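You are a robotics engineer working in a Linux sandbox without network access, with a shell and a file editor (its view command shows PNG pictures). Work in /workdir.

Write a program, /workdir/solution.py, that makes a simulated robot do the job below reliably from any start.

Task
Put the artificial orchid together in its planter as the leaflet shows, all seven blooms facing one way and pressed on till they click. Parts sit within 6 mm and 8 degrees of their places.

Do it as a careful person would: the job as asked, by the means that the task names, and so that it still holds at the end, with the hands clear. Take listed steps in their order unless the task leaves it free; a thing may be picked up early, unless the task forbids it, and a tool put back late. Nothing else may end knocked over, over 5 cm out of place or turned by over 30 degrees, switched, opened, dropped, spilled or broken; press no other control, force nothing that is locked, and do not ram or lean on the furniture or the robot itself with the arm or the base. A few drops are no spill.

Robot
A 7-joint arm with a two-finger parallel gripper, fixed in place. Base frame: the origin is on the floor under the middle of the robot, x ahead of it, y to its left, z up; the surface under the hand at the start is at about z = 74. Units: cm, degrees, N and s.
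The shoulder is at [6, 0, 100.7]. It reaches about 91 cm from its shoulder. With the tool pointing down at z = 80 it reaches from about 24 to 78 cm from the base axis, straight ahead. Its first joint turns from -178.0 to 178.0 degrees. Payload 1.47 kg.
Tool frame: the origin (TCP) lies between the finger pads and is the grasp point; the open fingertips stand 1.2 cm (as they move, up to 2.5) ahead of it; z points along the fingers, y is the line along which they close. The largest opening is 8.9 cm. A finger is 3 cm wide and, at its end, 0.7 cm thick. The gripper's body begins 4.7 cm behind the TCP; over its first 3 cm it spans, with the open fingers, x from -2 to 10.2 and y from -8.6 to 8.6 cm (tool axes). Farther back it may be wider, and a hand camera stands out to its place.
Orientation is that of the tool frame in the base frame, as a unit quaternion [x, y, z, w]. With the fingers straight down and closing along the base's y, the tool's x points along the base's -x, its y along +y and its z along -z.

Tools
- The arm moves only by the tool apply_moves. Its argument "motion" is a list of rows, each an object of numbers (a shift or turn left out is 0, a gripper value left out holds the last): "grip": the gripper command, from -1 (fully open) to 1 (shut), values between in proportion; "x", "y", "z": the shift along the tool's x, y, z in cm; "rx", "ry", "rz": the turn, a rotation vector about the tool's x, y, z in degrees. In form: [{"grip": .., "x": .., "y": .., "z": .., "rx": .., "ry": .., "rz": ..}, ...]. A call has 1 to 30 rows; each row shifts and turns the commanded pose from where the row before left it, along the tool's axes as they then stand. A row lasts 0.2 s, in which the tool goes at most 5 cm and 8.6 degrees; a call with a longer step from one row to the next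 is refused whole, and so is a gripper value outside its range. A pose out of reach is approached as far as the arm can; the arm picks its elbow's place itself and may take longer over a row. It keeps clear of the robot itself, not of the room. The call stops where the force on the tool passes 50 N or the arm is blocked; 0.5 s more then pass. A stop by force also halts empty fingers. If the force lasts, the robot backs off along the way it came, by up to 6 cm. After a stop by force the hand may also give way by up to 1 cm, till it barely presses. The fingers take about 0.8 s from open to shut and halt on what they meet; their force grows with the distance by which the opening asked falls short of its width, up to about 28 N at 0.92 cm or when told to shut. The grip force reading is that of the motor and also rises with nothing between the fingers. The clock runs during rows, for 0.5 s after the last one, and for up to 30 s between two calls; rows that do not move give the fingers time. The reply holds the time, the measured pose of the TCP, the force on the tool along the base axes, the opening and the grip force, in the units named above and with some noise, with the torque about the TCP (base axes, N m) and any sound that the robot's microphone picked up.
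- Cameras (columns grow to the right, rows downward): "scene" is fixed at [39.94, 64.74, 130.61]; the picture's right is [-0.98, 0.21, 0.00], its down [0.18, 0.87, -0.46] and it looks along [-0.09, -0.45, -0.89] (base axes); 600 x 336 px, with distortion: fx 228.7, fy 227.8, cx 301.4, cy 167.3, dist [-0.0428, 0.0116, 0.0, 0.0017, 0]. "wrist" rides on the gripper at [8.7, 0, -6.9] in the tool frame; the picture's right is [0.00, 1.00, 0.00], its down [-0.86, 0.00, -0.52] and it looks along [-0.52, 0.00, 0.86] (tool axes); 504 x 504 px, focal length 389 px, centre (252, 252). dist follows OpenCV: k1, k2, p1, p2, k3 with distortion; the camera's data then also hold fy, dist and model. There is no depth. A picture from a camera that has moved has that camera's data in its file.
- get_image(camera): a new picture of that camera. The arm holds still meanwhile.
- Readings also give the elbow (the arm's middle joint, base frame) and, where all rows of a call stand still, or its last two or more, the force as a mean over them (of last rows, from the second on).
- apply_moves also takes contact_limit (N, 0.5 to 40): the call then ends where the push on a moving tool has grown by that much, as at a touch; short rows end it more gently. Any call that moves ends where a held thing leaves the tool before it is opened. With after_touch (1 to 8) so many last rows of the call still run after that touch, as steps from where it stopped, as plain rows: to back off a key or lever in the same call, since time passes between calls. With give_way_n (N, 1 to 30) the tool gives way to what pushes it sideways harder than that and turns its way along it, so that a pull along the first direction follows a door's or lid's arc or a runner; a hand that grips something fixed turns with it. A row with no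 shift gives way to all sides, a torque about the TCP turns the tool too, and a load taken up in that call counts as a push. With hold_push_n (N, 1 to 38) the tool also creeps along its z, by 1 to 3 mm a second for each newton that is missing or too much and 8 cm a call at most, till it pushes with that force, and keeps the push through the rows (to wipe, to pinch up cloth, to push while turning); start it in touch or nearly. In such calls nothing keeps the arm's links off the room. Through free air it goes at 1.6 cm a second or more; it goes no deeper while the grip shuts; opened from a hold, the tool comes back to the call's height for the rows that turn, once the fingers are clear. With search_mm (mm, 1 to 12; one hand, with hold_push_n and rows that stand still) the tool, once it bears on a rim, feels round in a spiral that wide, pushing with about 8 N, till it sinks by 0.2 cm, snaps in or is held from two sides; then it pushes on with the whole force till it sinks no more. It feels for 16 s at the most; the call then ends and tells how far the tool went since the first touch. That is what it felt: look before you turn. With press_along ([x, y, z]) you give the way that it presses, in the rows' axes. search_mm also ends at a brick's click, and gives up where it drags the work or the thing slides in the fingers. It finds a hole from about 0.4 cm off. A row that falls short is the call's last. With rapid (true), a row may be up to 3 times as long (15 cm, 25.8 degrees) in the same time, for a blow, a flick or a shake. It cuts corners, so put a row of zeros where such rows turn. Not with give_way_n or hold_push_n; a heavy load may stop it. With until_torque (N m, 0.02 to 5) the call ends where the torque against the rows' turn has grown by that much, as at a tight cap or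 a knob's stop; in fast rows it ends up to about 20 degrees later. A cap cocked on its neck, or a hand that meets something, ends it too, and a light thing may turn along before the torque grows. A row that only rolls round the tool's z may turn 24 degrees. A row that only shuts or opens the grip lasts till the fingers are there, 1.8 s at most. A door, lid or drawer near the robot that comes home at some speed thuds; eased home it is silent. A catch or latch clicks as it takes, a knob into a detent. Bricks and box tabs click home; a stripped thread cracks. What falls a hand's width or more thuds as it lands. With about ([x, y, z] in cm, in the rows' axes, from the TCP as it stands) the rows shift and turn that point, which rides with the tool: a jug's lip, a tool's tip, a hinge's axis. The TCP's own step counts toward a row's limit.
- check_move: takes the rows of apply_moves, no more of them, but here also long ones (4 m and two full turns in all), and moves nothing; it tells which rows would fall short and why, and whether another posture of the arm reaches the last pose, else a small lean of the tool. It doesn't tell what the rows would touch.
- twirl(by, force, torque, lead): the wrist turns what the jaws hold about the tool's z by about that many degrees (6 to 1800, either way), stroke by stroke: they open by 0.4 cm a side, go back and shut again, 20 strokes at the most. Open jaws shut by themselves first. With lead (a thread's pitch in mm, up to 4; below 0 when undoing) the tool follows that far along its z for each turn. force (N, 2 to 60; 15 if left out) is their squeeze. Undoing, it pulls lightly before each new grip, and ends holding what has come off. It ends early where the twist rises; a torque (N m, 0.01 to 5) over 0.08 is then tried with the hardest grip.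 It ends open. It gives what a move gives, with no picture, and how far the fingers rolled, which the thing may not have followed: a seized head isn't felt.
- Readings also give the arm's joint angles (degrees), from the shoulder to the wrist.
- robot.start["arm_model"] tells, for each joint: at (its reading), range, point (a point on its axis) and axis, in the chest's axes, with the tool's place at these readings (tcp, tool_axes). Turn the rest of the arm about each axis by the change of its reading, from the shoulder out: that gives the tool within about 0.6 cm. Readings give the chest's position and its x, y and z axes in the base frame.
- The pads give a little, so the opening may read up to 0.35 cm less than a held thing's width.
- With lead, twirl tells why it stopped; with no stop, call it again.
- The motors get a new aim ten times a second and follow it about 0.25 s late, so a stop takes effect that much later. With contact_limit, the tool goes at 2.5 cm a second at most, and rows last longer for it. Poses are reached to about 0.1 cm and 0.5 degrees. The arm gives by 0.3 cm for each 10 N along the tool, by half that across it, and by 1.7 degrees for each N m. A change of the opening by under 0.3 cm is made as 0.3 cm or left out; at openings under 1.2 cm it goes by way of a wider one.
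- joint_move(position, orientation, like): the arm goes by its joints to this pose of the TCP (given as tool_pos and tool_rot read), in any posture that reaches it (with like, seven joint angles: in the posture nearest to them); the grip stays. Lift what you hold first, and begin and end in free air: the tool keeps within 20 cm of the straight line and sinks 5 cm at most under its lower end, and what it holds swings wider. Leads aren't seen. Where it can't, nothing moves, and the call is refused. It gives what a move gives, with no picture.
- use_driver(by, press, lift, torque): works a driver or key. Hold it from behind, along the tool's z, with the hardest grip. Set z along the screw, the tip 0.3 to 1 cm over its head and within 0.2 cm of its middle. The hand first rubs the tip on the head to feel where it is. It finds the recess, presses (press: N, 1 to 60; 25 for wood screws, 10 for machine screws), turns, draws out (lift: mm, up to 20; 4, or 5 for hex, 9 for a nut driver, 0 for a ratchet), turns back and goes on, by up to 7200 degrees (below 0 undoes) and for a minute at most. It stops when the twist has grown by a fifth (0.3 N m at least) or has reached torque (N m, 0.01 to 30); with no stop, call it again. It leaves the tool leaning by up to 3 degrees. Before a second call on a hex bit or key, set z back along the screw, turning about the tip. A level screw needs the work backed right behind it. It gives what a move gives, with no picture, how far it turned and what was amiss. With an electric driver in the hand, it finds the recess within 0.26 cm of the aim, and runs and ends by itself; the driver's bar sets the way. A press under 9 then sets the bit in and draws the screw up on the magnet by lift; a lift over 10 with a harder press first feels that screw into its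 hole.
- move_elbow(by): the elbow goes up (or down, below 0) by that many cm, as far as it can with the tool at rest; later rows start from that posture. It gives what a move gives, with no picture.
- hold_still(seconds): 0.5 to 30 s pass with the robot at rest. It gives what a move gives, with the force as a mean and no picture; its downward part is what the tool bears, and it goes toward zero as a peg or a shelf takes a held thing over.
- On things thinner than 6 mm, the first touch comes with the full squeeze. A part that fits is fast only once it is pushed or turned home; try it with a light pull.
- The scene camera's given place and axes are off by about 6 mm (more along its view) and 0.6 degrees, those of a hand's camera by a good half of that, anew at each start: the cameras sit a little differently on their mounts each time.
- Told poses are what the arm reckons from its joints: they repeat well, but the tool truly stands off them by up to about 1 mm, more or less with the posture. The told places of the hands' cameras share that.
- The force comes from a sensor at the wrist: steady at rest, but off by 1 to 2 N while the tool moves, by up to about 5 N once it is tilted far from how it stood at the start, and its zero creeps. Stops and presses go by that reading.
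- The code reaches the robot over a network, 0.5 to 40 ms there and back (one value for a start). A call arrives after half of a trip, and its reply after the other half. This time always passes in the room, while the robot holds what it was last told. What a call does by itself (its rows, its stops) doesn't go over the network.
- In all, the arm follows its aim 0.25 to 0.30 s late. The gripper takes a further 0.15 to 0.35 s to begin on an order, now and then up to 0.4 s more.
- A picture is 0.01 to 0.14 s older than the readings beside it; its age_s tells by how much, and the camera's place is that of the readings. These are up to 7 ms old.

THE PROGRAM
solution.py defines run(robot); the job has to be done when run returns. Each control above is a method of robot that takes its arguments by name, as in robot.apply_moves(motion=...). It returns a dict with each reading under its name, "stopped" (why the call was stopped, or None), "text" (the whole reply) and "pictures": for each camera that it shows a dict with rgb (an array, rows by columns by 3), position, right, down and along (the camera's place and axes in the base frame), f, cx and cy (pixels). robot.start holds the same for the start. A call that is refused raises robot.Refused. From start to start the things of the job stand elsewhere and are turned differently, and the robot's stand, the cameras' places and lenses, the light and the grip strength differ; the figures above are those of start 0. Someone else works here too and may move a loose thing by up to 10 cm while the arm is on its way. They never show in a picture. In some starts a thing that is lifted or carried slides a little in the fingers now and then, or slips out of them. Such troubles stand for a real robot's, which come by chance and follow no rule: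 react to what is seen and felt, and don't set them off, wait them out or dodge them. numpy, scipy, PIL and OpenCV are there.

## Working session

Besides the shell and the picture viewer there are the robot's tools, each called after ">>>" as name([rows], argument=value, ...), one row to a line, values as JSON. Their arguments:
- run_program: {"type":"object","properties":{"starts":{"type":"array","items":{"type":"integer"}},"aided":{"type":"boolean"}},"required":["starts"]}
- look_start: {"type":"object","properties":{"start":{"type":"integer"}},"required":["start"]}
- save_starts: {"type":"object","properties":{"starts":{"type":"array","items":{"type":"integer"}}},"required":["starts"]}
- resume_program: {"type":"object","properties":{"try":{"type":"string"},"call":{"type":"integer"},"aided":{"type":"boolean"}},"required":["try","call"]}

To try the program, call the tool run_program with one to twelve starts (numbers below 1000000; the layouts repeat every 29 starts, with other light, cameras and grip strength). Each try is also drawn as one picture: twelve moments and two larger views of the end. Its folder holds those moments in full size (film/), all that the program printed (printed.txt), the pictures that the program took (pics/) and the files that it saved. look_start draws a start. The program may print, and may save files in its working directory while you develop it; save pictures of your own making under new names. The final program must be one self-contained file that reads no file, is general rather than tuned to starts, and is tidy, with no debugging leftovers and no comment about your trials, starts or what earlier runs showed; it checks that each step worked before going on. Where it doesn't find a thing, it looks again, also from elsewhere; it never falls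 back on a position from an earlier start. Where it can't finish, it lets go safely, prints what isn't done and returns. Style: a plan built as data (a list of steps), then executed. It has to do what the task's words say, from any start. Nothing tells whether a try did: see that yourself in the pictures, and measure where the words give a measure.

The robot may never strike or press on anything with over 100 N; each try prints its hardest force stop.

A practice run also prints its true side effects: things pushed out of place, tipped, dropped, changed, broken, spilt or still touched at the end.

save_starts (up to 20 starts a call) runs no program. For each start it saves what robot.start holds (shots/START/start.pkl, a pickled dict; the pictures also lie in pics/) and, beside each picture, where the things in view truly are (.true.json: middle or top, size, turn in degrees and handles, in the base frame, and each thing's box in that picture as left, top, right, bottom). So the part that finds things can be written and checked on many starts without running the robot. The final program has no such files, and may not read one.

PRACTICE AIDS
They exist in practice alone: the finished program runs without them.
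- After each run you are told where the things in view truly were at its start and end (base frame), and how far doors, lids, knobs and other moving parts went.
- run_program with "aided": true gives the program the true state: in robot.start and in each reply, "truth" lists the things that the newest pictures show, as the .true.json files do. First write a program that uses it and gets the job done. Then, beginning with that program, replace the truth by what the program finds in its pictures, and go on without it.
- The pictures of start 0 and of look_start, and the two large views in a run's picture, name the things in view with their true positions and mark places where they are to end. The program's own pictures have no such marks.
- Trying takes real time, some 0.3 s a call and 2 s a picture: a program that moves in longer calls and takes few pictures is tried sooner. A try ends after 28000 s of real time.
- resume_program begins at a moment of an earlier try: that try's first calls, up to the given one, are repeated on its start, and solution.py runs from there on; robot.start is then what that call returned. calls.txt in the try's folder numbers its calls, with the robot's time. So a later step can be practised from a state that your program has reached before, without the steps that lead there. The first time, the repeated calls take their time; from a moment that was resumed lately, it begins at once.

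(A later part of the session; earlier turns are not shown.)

View /workdir/runs/052_start135/film.png

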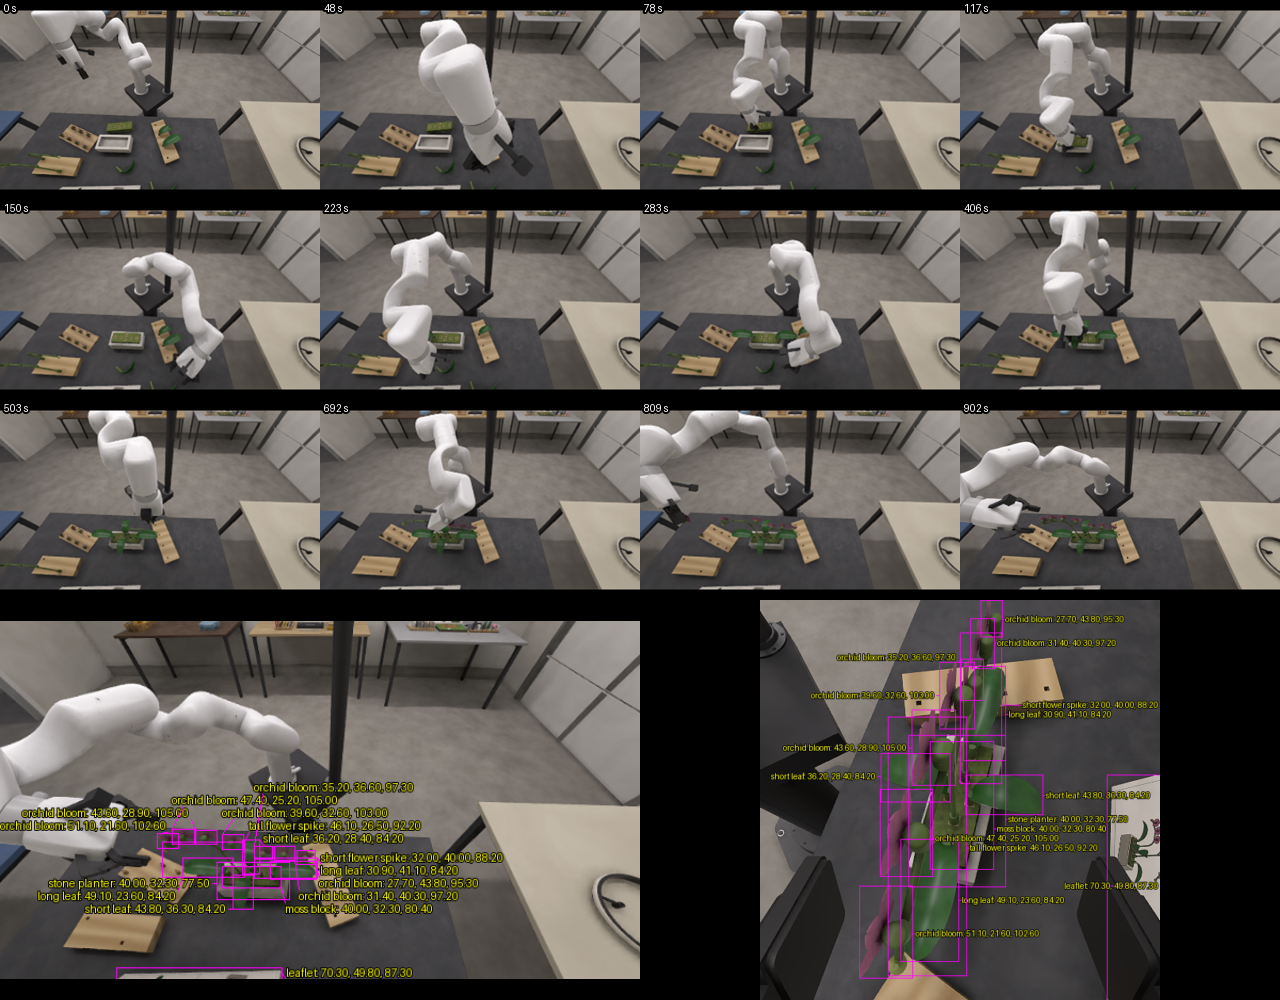

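>>> run_program(starts=[136,137,138,139,145,146,149,150,152,154,155,173], aided=false)

```text
start 136: the program ran to its end; ended at 1131 s after 800 calls; force stops 0; side effects: none; picture: runs/053_start136/film.png
truly, at the start (base frame, cm): stone planter middle [59.6, 41.4, 77.5], turned -120.0 degrees; moss block middle [46.0, 26.4, 76.0], turned 94.0 degrees; long leaf middle [44.2, 78.2, 75.3], turned -29.0 degrees; long leaf middle [42.5, 57.2, 78.7], turned 140.0 degrees; short leaf middle [36.0, 53.3, 75.2], turned -100.0 degrees; short leaf middle [26.1, 41.0, 75.2], turned 56.0 degrees; short flower spike middle [81.1, 19.8, 82.7], turned -61.0 degrees; tall flower spike middle [85.9, 22.7, 86.7], turned -61.0 degrees; orchid bloom middle [63.2, 20.7, 78.5], turned -51.0 degrees; orchid bloom middle [67.5, 15.5, 78.5], turned -51.0 degrees; orchid bloom middle [71.8, 10.2, 78.5], turned -51.0 degrees; orchid bloom middle [76.1, 5.0, 78.5], turned -51.0 degrees; orchid bloom middle [60.1, 13.8, 78.5], turned -51.0 degrees; orchid bloom middle [64.4, 8.6, 78.5], turned -51.0 degrees; orchid bloom middle [68.7, 3.3, 78.5], turned -51.0 degrees; bloom peg block middle [66.9, 10.6, 75.9], turned -51.0 degrees
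truly, at the end (base frame, cm): stone planter middle [46.4, 29.9, 77.5], turned -120.0 degrees; moss block middle [46.4, 29.9, 80.4], turned 60.0 degrees; long leaf middle [52.7, 40.9, 84.2], turned 60.0 degrees; long leaf middle [40.2, 18.9, 84.2], turned -120.0 degrees; short leaf middle [51.2, 27.2, 84.2], turned -30.0 degrees; short leaf middle [41.7, 32.6, 84.2], turned 150.0 degrees; short flower spike middle [51.8, 39.6, 88.2], turned -120.0 degrees; tall flower spike middle [42.2, 22.6, 92.2], turned -119.0 degrees; orchid bloom middle [51.9, 40.3, 97.2], turned -120.0 degrees; orchid bloom middle [38.6, 16.6, 102.6], turned -121.0 degrees; orchid bloom middle [43.7, 25.7, 105.0], turned -120.0 degrees; orchid bloom middle [41.1, 21.1, 105.0], turned -120.0 degrees; orchid bloom middle [54.4, 44.8, 95.3], turned -120.0 degrees; orchid bloom middle [49.2, 35.7, 97.3], turned -119.0 degrees; orchid bloom middle [46.4, 30.5, 103.0], turned -119.0 degrees; leaf block middle [43.5, 51.2, 75.5], turned -40.0 degrees
The orchid is put together.

start 137: the program ran to its end; ended at 1185 s after 845 calls; force stops 0; side effects: none; picture: runs/053_start137/film.png
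truly, at the start (base frame, cm): stone planter middle [43.1, 38.7, 77.5], turned -44.0 degrees; moss block middle [33.1, 26.8, 76.0], turned -83.0 degrees; long leaf middle [38.0, 65.6, 75.3], turned -23.0 degrees; long leaf middle [48.7, 52.8, 75.3], turned -13.0 degrees; short leaf middle [7.1, 60.6, 75.2], turned 53.0 degrees; short leaf middle [22.9, 53.9, 76.8], turned -84.0 degrees; short flower spike middle [66.0, 22.4, 82.7], turned -53.0 degrees; tall flower spike middle [70.3, 26.0, 86.7], turned -53.0 degrees; orchid bloom middle [46.5, 16.2, 78.5], turned -25.0 degrees; orchid bloom middle [52.7, 13.2, 78.5], turned -25.0 degrees; orchid bloom middle [58.8, 10.3, 78.5], turned -25.0 degrees; orchid bloom middle [65.0, 7.4, 78.5], turned -25.0 degrees; orchid bloom middle [46.7, 8.6, 78.5], turned -25.0 degrees; orchid bloom middle [52.8, 5.6, 78.5], turned -25.0 degrees; orchid bloom middle [59.0, 2.7, 78.5], turned -25.0 degrees; bloom peg block middle [54.3, 8.6, 75.9], turned -25.0 degrees
truly, at the end (base frame, cm): stone planter middle [43.1, 38.7, 77.5], turned -44.0 degrees; moss block middle [43.1, 38.7, 80.4], turned -44.0 degrees; long leaf middle [52.1, 29.9, 84.2], turned -44.0 degrees; long leaf middle [34.0, 47.5, 84.2], turned 136.0 degrees; short leaf middle [39.3, 34.8, 84.2], turned -134.0 degrees; short leaf middle [46.8, 42.6, 84.2], turned 46.0 degrees; short flower spike middle [35.1, 46.3, 88.2], turned -44.0 degrees; tall flower spike middle [49.1, 32.8, 92.2], turned -44.0 degrees; orchid bloom middle [38.2, 42.9, 97.3], turned -44.0 degrees; orchid bloom middle [54.0, 27.8, 102.6], turned -44.0 degrees; orchid bloom middle [46.5, 35.0, 105.0], turned -44.0 degrees; orchid bloom middle [50.3, 31.3, 105.0], turned -44.0 degrees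; orchid bloom middle [30.7, 50.2, 95.3], turned -44.0 degrees; orchid bloom middle [34.4, 46.6, 97.2], turned -44.0 degrees; orchid bloom middle [42.5, 38.8, 103.0], turned -44.0 degrees; bloom peg block middle [54.2, 8.6, 75.9], turned -25.0 degrees
Looking again: the long leaf is not where it was.
The orchid is put together.

start 138: the program ran to its end; ended at 1097 s after 814 calls; force stops 0; side effects: none; picture: runs/053_start138/film.png
truly, at the start (base frame, cm): stone planter middle [47.7, 36.6, 77.5], turned -140.0 degrees; moss block middle [49.0, 22.3, 76.0], turned -132.0 degrees; long leaf middle [37.0, 70.6, 75.3], turned -85.0 degrees; long leaf middle [43.5, 48.4, 75.3], turned -147.0 degrees; short leaf middle [35.2, 24.8, 75.2], turned -68.0 degrees; short leaf middle [16.2, 51.1, 75.2], turned -91.0 degrees; short flower spike middle [70.7, 15.8, 82.7], turned -41.0 degrees; tall flower spike middle [74.1, 20.2, 86.7], turned -41.0 degrees; orchid bloom middle [58.0, 16.9, 78.5], turned -47.0 degrees; orchid bloom middle [62.6, 11.9, 78.5], turned -47.0 degrees; orchid bloom middle [67.3, 7.0, 78.5], turned -47.0 degrees; orchid bloom middle [72.0, 2.0, 78.5], turned -47.0 degrees; orchid bloom middle [55.4, 9.7, 78.5], turned -47.0 degrees; orchid bloom middle [60.0, 4.8, 78.5], turned -47.0 degrees; orchid bloom middle [64.7, -0.2, 78.5], turned -47.0 degrees; leaf block middle [23.7, 48.9, 75.5], turned -47.0 degrees
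truly, at the end (base frame, cm): stone planter middle [47.5, 26.6, 77.5], turned -129.0 degrees; moss block middle [47.6, 26.7, 80.4], turned -129.0 degrees; long leaf middle [55.6, 36.4, 84.2], turned 51.0 degrees; long leaf middle [39.5, 16.9, 84.2], turned -129.0 degrees; short leaf middle [51.8, 23.2, 84.2], turned -39.0 degrees; short leaf middle [43.4, 30.1, 84.2], turned 141.0 degrees; short flower spike middle [54.6, 35.2, 88.2], turned -129.0 degrees; tall flower spike middle [42.2, 20.2, 92.2], turned -129.0 degrees; orchid bloom middle [40.8, 18.9, 105.0], turned -130.0 degrees; orchid bloom middle [54.9, 35.8, 97.2], turned -129.0 degrees; orchid bloom middle [37.6, 14.9, 102.6], turned -129.0 degrees; orchid bloom middle [44.2, 23.0, 105.0], turned -130.0 degrees; orchid bloom middle [58.2, 39.8, 95.3], turned -129.0 degrees; orchid bloom middle [51.5, 31.7, 97.3], turned -129.0 degrees; orchid bloom middle [47.7, 27.2, 103.0], turned -129.0 degrees; leaf block middle [23.5, 49.0, 75.5], turned -47.0 degrees
The orchid is put together.

start 139: the program ran to its end; ended at 1017 s after 739 calls; force stops 0; side effects: none; picture: runs/053_start139/film.png
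truly, at the start (base frame, cm): stone planter middle [44.0, 39.4, 77.5], turned -134.0 degrees; moss block middle [23.6, 32.8, 76.0], turned -11.0 degrees; long leaf middle [22.3, 75.0, 75.3], turned -156.0 degrees; long leaf middle [37.1, 53.3, 75.3], turned -155.0 degrees; short leaf middle [4.6, 44.6, 75.2], turned 31.0 degrees; short leaf middle [20.0, 51.9, 75.2], turned -150.0 degrees; short flower spike middle [67.1, 23.4, 82.7], turned -36.0 degrees; tall flower spike middle [70.2, 28.1, 86.7], turned -36.0 degrees; orchid bloom middle [45.3, 27.9, 78.5], turned -41.0 degrees; orchid bloom middle [50.5, 23.5, 78.5], turned -41.0 degrees; orchid bloom middle [55.6, 19.0, 78.5], turned -41.0 degrees; orchid bloom middle [60.7, 14.5, 78.5], turned -41.0 degrees; orchid bloom middle [43.4, 20.5, 78.5], turned -41.0 degrees; orchid bloom middle [48.6, 16.1, 78.5], turned -41.0 degrees; orchid bloom middle [53.7, 11.6, 78.5], turned -41.0 degrees; bloom peg block middle [50.7, 18.6, 75.9], turned -41.0 degrees
truly, at the end (base frame, cm): stone planter middle [38.8, 35.8, 77.5], turned -134.0 degrees; moss block middle [38.8, 35.8, 80.4], turned -134.0 degrees; long leaf middle [47.6, 44.9, 84.2], turned 46.0 degrees; long leaf middle [30.1, 26.7, 84.2], turned -134.0 degrees; short leaf middle [34.9, 39.6, 84.2], turned 136.0 degrees; short leaf middle [42.7, 32.0, 84.2], turned -44.0 degrees; short flower spike middle [46.4, 43.9, 88.2], turned -134.0 degrees; tall flower spike middle [32.8, 29.9, 92.2], turned -134.0 degrees; orchid bloom middle [31.3, 28.8, 105.0], turned -134.0 degrees; orchid bloom middle [34.9, 32.6, 105.0], turned -134.0 degrees; orchid bloom middle [50.2, 48.3, 95.3], turned -134.0 degrees; orchid bloom middle [27.7, 25.1, 102.6],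 turned -134.0 degrees; orchid bloom middle [42.9, 40.8, 97.3], turned -134.0 degrees; orchid bloom middle [46.6, 44.6, 97.2], turned -134.0 degrees; orchid bloom middle [38.8, 36.5, 103.0], turned -134.0 degrees; leaf block middle [19.3, 62.7, 75.5], turned -46.0 degrees
The orchid is put together.

start 145: the program ran to its end; ended at 1139 s after 802 calls; force stops 0; side effects: none; picture: runs/053_start145/film.png
truly, at the start (base frame, cm): stone planter middle [36.8, 47.9, 77.5], turned -55.0 degrees; moss block middle [27.6, 41.7, 76.0], turned -45.0 degrees; long leaf middle [19.9, 76.7, 75.3], turned -176.0 degrees; long leaf middle [37.0, 71.6, 75.3], turned -9.0 degrees; short leaf middle [16.7, 42.8, 75.2], turned -24.0 degrees; short leaf middle [1.7, 69.0, 75.2], turned -111.0 degrees; short flower spike middle [61.4, 37.7, 82.7], turned -45.0 degrees; tall flower spike middle [65.2, 41.9, 86.7], turned -45.0 degrees; orchid bloom middle [51.9, 37.8, 78.5], turned -47.0 degrees; orchid bloom middle [56.5, 32.8, 78.5], turned -47.0 degrees; orchid bloom middle [61.1, 27.8, 78.5], turned -47.0 degrees; orchid bloom middle [65.8, 22.8, 78.5], turned -47.0 degrees; orchid bloom middle [49.2, 30.7, 78.5], turned -47.0 degrees; orchid bloom middle [53.8, 25.7, 78.5], turned -47.0 degrees; orchid bloom middle [58.5, 20.7, 78.5], turned -47.0 degrees; bloom peg block middle [56.3, 27.9, 75.9], turned -47.0 degrees
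truly, at the end (base frame, cm): stone planter middle [29.7, 47.5, 77.5], turned -54.0 degrees; moss block middle [29.7, 47.5, 80.4], turned -54.0 degrees; long leaf middle [37.0, 37.2, 84.2], turned -54.0 degrees; long leaf middle [22.3, 57.8, 84.2], turned 126.0 degrees; short leaf middle [25.3, 44.3, 84.2], turned -144.0 degrees; short leaf middle [34.1, 50.6, 84.2], turned 36.0 degrees; short flower spike middle [23.2, 56.4, 88.2], turned -54.0 degrees; tall flower spike middle [34.5, 40.6, 92.2], turned -54.0 degrees; orchid bloom middle [29.1, 47.7, 103.0], turned -54.0 degrees; orchid bloom middle [38.4, 34.7, 102.6], turned -55.0 degrees; orchid bloom middle [32.3, 43.2, 105.0], turned -54.0 degrees; orchid bloom middle [35.4, 38.9, 105.0], turned -54.0 degrees; orchid bloom middle [19.6, 61.0, 95.3], turned -54.0 degrees; orchid bloom middle [25.7, 52.5, 97.3], turned -54.0 degrees; orchid bloom middle [22.6, 56.8, 97.2], turned -54.0 degrees; bloom peg block middle [56.6, 27.6, 75.9], turned -47.0 degrees
The orchid is put together.

start 146: the program ran to its end; ended at 1249 s after 863 calls; force stops 0; side effects: none; picture: runs/053_start146/film.png
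truly, at the start (base frame, cm): stone planter middle [46.6, 48.7, 77.5], turned 163.0 degrees; moss block middle [32.7, 38.4, 76.0], turned -71.0 degrees; long leaf middle [30.5, 69.6, 78.7], turned 129.0 degrees; long leaf middle [24.8, 64.9, 78.7], turned 129.0 degrees; short leaf middle [20.3, 58.7, 78.8], turned 129.0 degrees; short leaf middle [10.2, 54.0, 75.2], turned -78.0 degrees; short flower spike middle [69.7, 29.2, 82.7], turned -48.0 degrees; tall flower spike middle [73.7, 33.2, 86.7], turned -48.0 degrees; orchid bloom middle [54.8, 28.7, 78.5], turned -61.0 degrees; orchid bloom middle [58.1, 22.7, 78.5], turned -61.0 degrees; orchid bloom middle [61.4, 16.8, 78.5], turned -61.0 degrees; orchid bloom middle [64.7, 10.8, 78.5], turned -61.0 degrees; orchid bloom middle [50.5, 22.4, 78.5], turned -61.0 degrees; orchid bloom middle [53.8, 16.4, 78.5], turned -61.0 degrees; orchid bloom middle [57.1, 10.5, 78.5], turned -61.0 degrees; bloom peg block middle [56.7, 18.0, 75.9], turned -61.0 degrees
truly, at the end (base frame, cm): stone planter middle [41.6, 44.7, 77.5], turned 163.0 degrees; moss block middle [41.6, 44.7, 80.4], turned -17.0 degrees; long leaf middle [29.6, 48.4, 84.2], turned 163.0 degrees; long leaf middle [53.7, 41.0, 84.2], turned -17.0 degrees; short leaf middle [40.1, 39.5, 84.2], turned -107.0 degrees; short leaf middle [43.2, 49.9, 84.2], turned 73.0 degrees; short flower spike middle [52.2, 41.5, 88.2], turned 163.0 degrees; tall flower spike middle [33.6, 47.4, 92.2], turned 163.0 degrees; orchid bloom middle [42.3, 45.1, 103.0], turned 162.0 degrees; orchid bloom middle [27.1, 49.8, 102.6], turned 164.0 degrees; orchid bloom middle [37.1, 46.7, 105.0], turned 163.0 degrees; orchid bloom middle [32.0, 48.3, 105.0], turned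 164.0 degrees; orchid bloom middle [47.9, 43.2, 97.3], turned 163.0 degrees; orchid bloom middle [57.9, 40.1, 95.3], turned 163.0 degrees; orchid bloom middle [53.0, 41.6, 97.2], turned 162.0 degrees; bloom peg block middle [56.6, 18.0, 75.9], turned -61.0 degrees
Looking again: the short leaf slipped out of the hand.
The orchid is put together.

start 149: the program ran to its end; ended at 1276 s after 837 calls; force stops 0; side effects: none; picture: runs/053_start149/film.png
truly, at the start (base frame, cm): stone planter middle [29.5, 45.7, 77.5], turned -33.0 degrees; moss block middle [30.1, 22.2, 76.0], turned -24.0 degrees; long leaf middle [5.8, 68.4, 75.3], turned -91.0 degrees; long leaf middle [15.3, 77.5, 78.7], turned 138.0 degrees; short leaf middle [32.2, 59.3, 75.2], turned 64.0 degrees; short leaf middle [10.8, 45.6, 75.2], turned 46.0 degrees; short flower spike middle [55.8, 31.8, 82.7], turned -49.0 degrees; tall flower spike middle [59.8, 35.6, 86.7], turned -49.0 degrees; orchid bloom middle [41.7, 34.4, 78.5], turned -44.0 degrees; orchid bloom middle [46.6, 29.7, 78.5], turned -44.0 degrees; orchid bloom middle [51.5, 25.0, 78.5], turned -44.0 degrees; orchid bloom middle [56.4, 20.3, 78.5], turned -44.0 degrees; orchid bloom middle [39.4, 27.2, 78.5], turned -44.0 degrees; orchid bloom middle [44.3, 22.5, 78.5], turned -44.0 degrees; orchid bloom middle [49.3, 17.8, 78.5], turned -44.0 degrees; bloom peg block middle [46.6, 24.8, 75.9], turned -44.0 degrees
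truly, at the end (base frame, cm): stone planter middle [22.4, 51.7, 77.5], turned -37.0 degrees; moss block middle [22.4, 51.7, 80.4], turned -37.0 degrees; long leaf middle [12.3, 59.3, 84.2], turned 143.0 degrees; long leaf middle [32.6, 44.2, 84.2], turned -37.0 degrees; short leaf middle [25.7, 56.1, 84.2], turned 53.0 degrees; short leaf middle [19.2, 47.4, 84.2], turned -127.0 degrees; short flower spike middle [31.4, 45.2, 88.2], turned 143.0 degrees; tall flower spike middle [15.7, 56.8, 92.2], turned 143.0 degrees; orchid bloom middle [23.0, 51.7, 103.0], turned 142.0 degrees; orchid bloom middle [10.3, 61.2, 102.6], turned 144.0 degrees; orchid bloom middle [14.4, 58.2, 105.0], turned 144.0 degrees; orchid bloom middle [36.3, 42.0, 95.3], turned 142.0 degrees; orchid bloom middle [18.7, 55.0, 105.0], turned 143.0 degrees; orchid bloom middle [27.9, 48.3, 97.3], turned 143.0 degrees; orchid bloom middle [32.2, 45.1, 97.2], turned 141.0 degrees; bloom peg block middle [46.7, 24.7, 75.9], turned -44.0 degrees
The orchid is put together.

start 150: the program ran to its end; ended at 1305 s after 876 calls; force stops 0; side effects: none; picture: runs/053_start150/film.png
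truly, at the start (base frame, cm): stone planter middle [59.4, 0.8, 77.5], turned 84.0 degrees; moss block middle [39.1, -5.7, 76.0], turned 45.0 degrees; long leaf middle [59.6, 23.6, 78.7], turned 90.0 degrees; long leaf middle [80.1, 18.0, 78.6], turned 2.0 degrees; short leaf middle [46.6, 22.8, 76.9], turned -55.0 degrees; short leaf middle [45.1, 6.6, 78.1], turned -112.0 degrees; short flower spike middle [59.7, -36.2, 82.7], turned -86.0 degrees; tall flower spike middle [65.2, -35.5, 86.7], turned -86.0 degrees; orchid bloom middle [51.2, -27.6, 78.5], turned -94.0 degrees; orchid bloom middle [50.7, -34.4, 78.5], turned -94.0 degrees; orchid bloom middle [50.2, -41.2, 78.5], turned -94.0 degrees; orchid bloom middle [49.7, -47.9, 78.5], turned -94.0 degrees; orchid bloom middle [44.2, -30.5, 78.5], turned -94.0 degrees; orchid bloom middle [43.7, -37.3, 78.5], turned -94.0 degrees; orchid bloom middle [43.2, -44.1, 78.5], turned -94.0 degrees; bloom peg block middle [47.0, -37.5, 75.9], turned -94.0 degrees
truly, at the end (base frame, cm): stone planter middle [59.4, 0.8, 77.5], turned 84.0 degrees; moss block middle [59.4, 0.8, 80.4], turned -96.0 degrees; long leaf middle [58.0, -11.8, 84.2], turned -96.0 degrees; long leaf middle [60.7, 13.3, 84.2], turned 84.0 degrees; short leaf middle [54.0, 1.4, 84.2], turned 174.0 degrees; short leaf middle [64.8, 0.2, 84.2], turned -6.0 degrees; short flower spike middle [60.5, 11.8, 88.2], turned -96.0 degrees; tall flower spike middle [58.3, -7.6, 92.2], turned -96.0 degrees; orchid bloom middle [60.2, 12.5, 97.2], turned -97.0 degrees; orchid bloom middle [59.0, 1.3, 103.0], turned -97.0 degrees; orchid bloom middle [58.3, -4.1, 105.0], turned -96.0 degrees; orchid bloom middle [57.8, -9.4, 105.0], turned -96.0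 degrees; orchid bloom middle [60.8, 17.6, 95.3], turned -96.0 degrees; orchid bloom middle [59.7, 7.2, 97.3], turned -96.0 degrees; orchid bloom middle [57.2, -14.5, 102.6], turned -97.0 degrees; bloom peg block middle [46.9, -37.3, 75.9], turned -94.0 degrees
Looking again: the short leaf slipped out of the hand.
The orchid is put together.

start 152: the program ran to its end; ended at 1315 s after 868 calls; force stops 0; side effects: none; picture: runs/053_start152/film.png
truly, at the start (base frame, cm): stone planter middle [42.7, 40.6, 77.5], turned -44.0 degrees; moss block middle [44.3, 9.3, 76.0], turned -53.0 degrees; long leaf middle [25.2, 55.6, 78.7], turned 118.0 degrees; short leaf middle [4.6, 41.3, 74.9], turned 148.0 degrees; short flower spike middle [66.0, 18.9, 82.7], turned -43.0 degrees; tall flower spike middle [69.6, 23.2, 86.7], turned -43.0 degrees; orchid bloom middle [52.9, 22.9, 78.5], turned -46.0 degrees; orchid bloom middle [57.6, 18.0, 78.5], turned -46.0 degrees; orchid bloom middle [62.3, 13.1, 78.5], turned -46.0 degrees; orchid bloom middle [67.0, 8.2, 78.5], turned -46.0 degrees; orchid bloom middle [50.4, 15.8, 78.5], turned -46.0 degrees; orchid bloom middle [55.1, 10.8, 78.5], turned -46.0 degrees; orchid bloom middle [59.8, 5.9, 78.5], turned -46.0 degrees; leaf block middle [23.8, 50.3, 75.5], turned -62.0 degrees
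truly, at the end (base frame, cm): stone planter middle [45.8, 42.4, 77.5], turned -40.0 degrees; moss block middle [45.9, 42.4, 80.4], turned 140.0 degrees; long leaf middle [55.5, 34.2, 84.2], turned -40.0 degrees; long leaf middle [36.2, 50.6, 84.2], turned 140.0 degrees; short leaf middle [42.3, 38.3, 84.2], turned -130.0 degrees; short leaf middle [49.4, 46.5, 84.2], turned 50.0 degrees; short flower spike middle [37.4, 49.5, 88.2], turned -40.0 degrees; tall flower spike middle [52.3, 37.0, 92.2], turned -40.0 degrees; orchid bloom middle [32.8, 53.1, 95.3], turned -40.0 degrees; orchid bloom middle [57.5, 32.3, 102.6], turned -41.0 degrees; orchid bloom middle [49.5, 39.0, 105.0], turned -40.0 degrees; orchid bloom middle [53.6, 35.6, 105.0], turned -40.0 degrees; orchid bloom middle [40.8, 46.3, 97.3], turned -40.0 degrees; orchid bloom middle [36.7, 49.8, 97.2], turned -40.0 degrees; orchid bloom middle [45.4, 42.6, 103.0], turned -40.0 degrees; spike block middle [66.5, 22.2, 75.5], turned -43.0 degrees
Looking again: the moss slipped out of the hand.
The orchid is put together.

start 154: the program ran to its end; ended at 949 s after 679 calls; force stops 0; side effects: none; picture: runs/053_start154/film.png
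truly, at the start (base frame, cm): stone planter middle [38.9, 33.2, 77.5], turned 45.0 degrees; moss block middle [51.6, 7.7, 76.0], turned 116.0 degrees; long leaf middle [33.0, 68.4, 75.4], turned 20.0 degrees; long leaf middle [53.2, 49.2, 75.3], turned -23.0 degrees; short leaf middle [9.7, 51.6, 75.2], turned -14.0 degrees; short leaf middle [28.8, 40.0, 75.2], turned 130.0 degrees; short flower spike middle [68.3, 26.1, 82.7], turned -54.0 degrees; tall flower spike middle [72.7, 29.7, 86.7], turned -54.0 degrees; orchid bloom middle [53.3, 28.6, 78.5], turned -41.0 degrees; orchid bloom middle [58.5, 24.2, 78.5], turned -41.0 degrees; orchid bloom middle [63.6, 19.7, 78.5], turned -41.0 degrees; orchid bloom middle [68.8, 15.3, 78.5], turned -41.0 degrees; orchid bloom middle [51.5, 21.2, 78.5], turned -41.0 degrees; orchid bloom middle [56.6, 16.8, 78.5], turned -41.0 degrees; orchid bloom middle [61.8, 12.4, 78.5], turned -41.0 degrees; bloom peg block middle [58.8, 19.3, 75.9], turned -41.0 degrees
truly, at the end (base frame, cm): stone planter middle [38.9, 33.2, 77.5], turned 45.0 degrees; moss block middle [38.8, 33.2, 80.4], turned 45.0 degrees; long leaf middle [47.8, 42.1, 84.2], turned 45.0 degrees; long leaf middle [29.8, 24.4, 84.2], turned -135.0 degrees; short leaf middle [35.0, 37.1, 84.2], turned 135.0 degrees; short leaf middle [42.7, 29.4, 84.2], turned -45.0 degrees; short flower spike middle [31.0, 25.4, 88.2], turned 45.0 degrees; tall flower spike middle [44.8, 39.2, 92.2], turned 45.0 degrees; orchid bloom middle [30.7, 24.8, 97.2], turned 44.0 degrees; orchid bloom middle [50.0, 43.9, 102.6], turned 45.0 degrees; orchid bloom middle [42.5, 36.6, 105.0], turned 45.0 degrees; orchid bloom middle [46.3, 40.3, 105.0], turned 45.0 degrees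; orchid bloom middle [27.0, 21.2, 95.3], turned 44.0 degrees; orchid bloom middle [34.5, 28.5, 97.3], turned 44.0 degrees; orchid bloom middle [38.6, 32.7, 103.0], turned 45.0 degrees; bloom peg block middle [58.8, 19.2, 75.9], turned -41.0 degrees
The orchid is put together.

start 155: the program ran to its end; ended at 1376 s after 946 calls; force stops 0; side effects: none; picture: runs/053_start155/film.png
truly, at the start (base frame, cm): stone planter middle [46.2, 54.0, 77.5], turned 157.0 degrees; moss block middle [29.6, 34.0, 76.0], turned -56.0 degrees; long leaf middle [27.4, 80.5, 75.3], turned -100.0 degrees; long leaf middle [12.6, 40.5, 74.9], turned 138.0 degrees; short leaf middle [41.3, 65.4, 75.2], turned -128.0 degrees; short leaf middle [28.3, 59.7, 75.2], turned -154.0 degrees; short flower spike middle [65.5, 28.9, 82.7], turned -45.0 degrees; tall flower spike middle [69.2, 33.0, 86.7], turned -45.0 degrees; orchid bloom middle [50.1, 32.0, 78.5], turned -45.0 degrees; orchid bloom middle [55.0, 27.2, 78.5], turned -45.0 degrees; orchid bloom middle [59.8, 22.4, 78.5], turned -45.0 degrees; orchid bloom middle [64.6, 17.6, 78.5], turned -45.0 degrees; orchid bloom middle [47.7, 24.8, 78.5], turned -45.0 degrees; orchid bloom middle [52.5, 20.0, 78.5], turned -45.0 degrees; orchid bloom middle [57.4, 15.2, 78.5], turned -45.0 degrees; bloom peg block middle [54.9, 22.3, 75.9], turned -45.0 degrees
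truly, at the end (base frame, cm): stone planter middle [41.8, 48.2, 77.5], turned 149.0 degrees; moss block middle [41.8, 48.2, 80.4], turned -31.0 degrees; long leaf middle [52.6, 41.7, 84.2], turned -31.0 degrees; long leaf middle [30.9, 54.7, 84.2], turned 149.0 degrees; short leaf middle [39.0, 43.5, 84.2], turned -121.0 degrees; short leaf middle [44.5, 52.9, 84.2], turned 59.0 degrees; short flower spike middle [51.3, 42.7, 88.2], turned 149.0 degrees; tall flower spike middle [34.6, 52.7, 92.2], turned 149.0 degrees; orchid bloom middle [56.5, 40.0, 95.3], turned 149.0 degrees; orchid bloom middle [28.8, 56.5, 102.6], turned 150.0 degrees; orchid bloom middle [37.7, 51.2, 105.0], turned 149.0 degrees; orchid bloom middle [33.2, 53.9, 105.0], turned 149.0 degrees; orchid bloom middle [47.5, 45.3, 97.3], turned 149.0 degrees; orchid bloom middle [52.1, 42.6, 97.2], turned 148.0 degrees; orchid bloom middle [42.4, 48.4, 103.0], turned 148.0 degrees; bloom peg block middle [54.8, 22.4, 75.9], turned -45.0 degrees
Looking again: the short leaf slipped out of the hand.
The orchid is put together.

start 173: the program ran to its end; ended at 1004 s after 706 calls; force stops 0; side effects: none; picture: runs/053_start173/film.png
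truly, at the start (base frame, cm): stone planter middle [38.5, 47.9, 77.5], turned 111.0 degrees; moss block middle [34.8, 31.6, 76.0], turned 142.0 degrees; long leaf middle [36.0, 76.8, 75.3], turned 146.0 degrees; long leaf middle [21.8, 65.0, 78.7], turned 129.0 degrees; short leaf middle [17.3, 58.8, 78.8], turned 129.0 degrees; short leaf middle [17.0, 49.7, 75.2], turned 171.0 degrees; short flower spike middle [65.9, 28.5, 82.7], turned -46.0 degrees; tall flower spike middle [69.7, 32.6, 86.7], turned -46.0 degrees; orchid bloom middle [54.0, 25.1, 78.5], turned -61.0 degrees; orchid bloom middle [57.3, 19.2, 78.5], turned -61.0 degrees; orchid bloom middle [60.6, 13.2, 78.5], turned -61.0 degrees; orchid bloom middle [63.8, 7.2, 78.5], turned -61.0 degrees; orchid bloom middle [49.7, 18.9, 78.5], turned -61.0 degrees; orchid bloom middle [53.0, 12.9, 78.5], turned -61.0 degrees; orchid bloom middle [56.2, 6.9, 78.5], turned -61.0 degrees; bloom peg block middle [55.8, 14.5, 75.9], turned -61.0 degrees
truly, at the end (base frame, cm): stone planter middle [36.7, 44.6, 77.5], turned 110.0 degrees; moss block middle [36.8, 44.6, 80.4], turned 110.0 degrees; long leaf middle [32.4, 56.4, 84.2], turned 110.0 degrees; long leaf middle [41.1, 32.7, 84.2], turned -70.0 degrees; short leaf middle [31.7, 42.7, 84.2], turned -160.0 degrees; short leaf middle [41.9, 46.4, 84.2], turned 20.0 degrees; short flower spike middle [32.9, 54.9, 88.2], turned -70.0 degrees; tall flower spike middle [39.6, 36.6, 92.2], turned -70.0 degrees; orchid bloom middle [36.3, 44.9, 103.0], turned -69.0 degrees; orchid bloom middle [38.1, 39.8, 105.0], turned -70.0 degrees; orchid bloom middle [41.8, 30.0, 102.6], turned -69.0 degrees; orchid bloom middle [40.0, 34.8, 105.0], turned -70.0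 degrees; orchid bloom middle [34.2, 50.5, 97.3], turned -69.0 degrees; orchid bloom middle [32.4, 55.4, 97.2], turned -69.0 degrees; orchid bloom middle [30.6, 60.3, 95.3], turned -69.0 degrees; leaf block middle [21.4, 59.9, 75.5], turned -52.0 degrees
Looking again: the moss is not where it was.
The orchid is put together.
```

```bash
cd /workdir && cmp solution.py runs/053_start173/solution.py && cmp solution.py runs/052_start128/solution.py && echo same; grep -c "open(\|truth\|pickle" solution.py; tail -32 solution.py
```

```text
same
0

PLAN = [
    (Job.survey,),
    (Job.fit_parts, 'moss', 'planter', 1),
    (Job.make_room,),
    (Job.fit_parts, 'long leaf', 'moss', 2),
    (Job.fit_parts, 'short leaf', 'moss', 2),
    (Job.make_room,),
    (Job.fit_parts, 'short spike', 'moss', 1),
    (Job.fit_parts, 'bloom', 'short spike', 3),
    (Job.fit_parts, 'tall spike', 'moss', 1),
    (Job.fit_parts, 'bloom', 'tall spike', 4),
    (Job.inspect,),
]
PATIENCE = 6  # rounds of the plan in a row that may end with no further part fitted


def run(robot):
    """Goes through the plan, and after any trouble through it again; steps that are done do nothing."""
    job, most, idle = Job(robot), 0, 0
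    while idle < PATIENCE:
        try:
            for step, *arguments in PLAN:
                step(job, *arguments)
        except (Trouble, robot.Refused, ValueError) as trouble:  # ValueError: a fit had nothing to go by
            print(f'Looking again: {trouble}.')
            fitted = sum(len(job.family(planter)) for planter in job.every('planter'))
            most, idle = max(most, fitted), 0 if fitted > most else idle + 1
        else:
            print('The orchid is put together.')
            return
    job.give_up()
```

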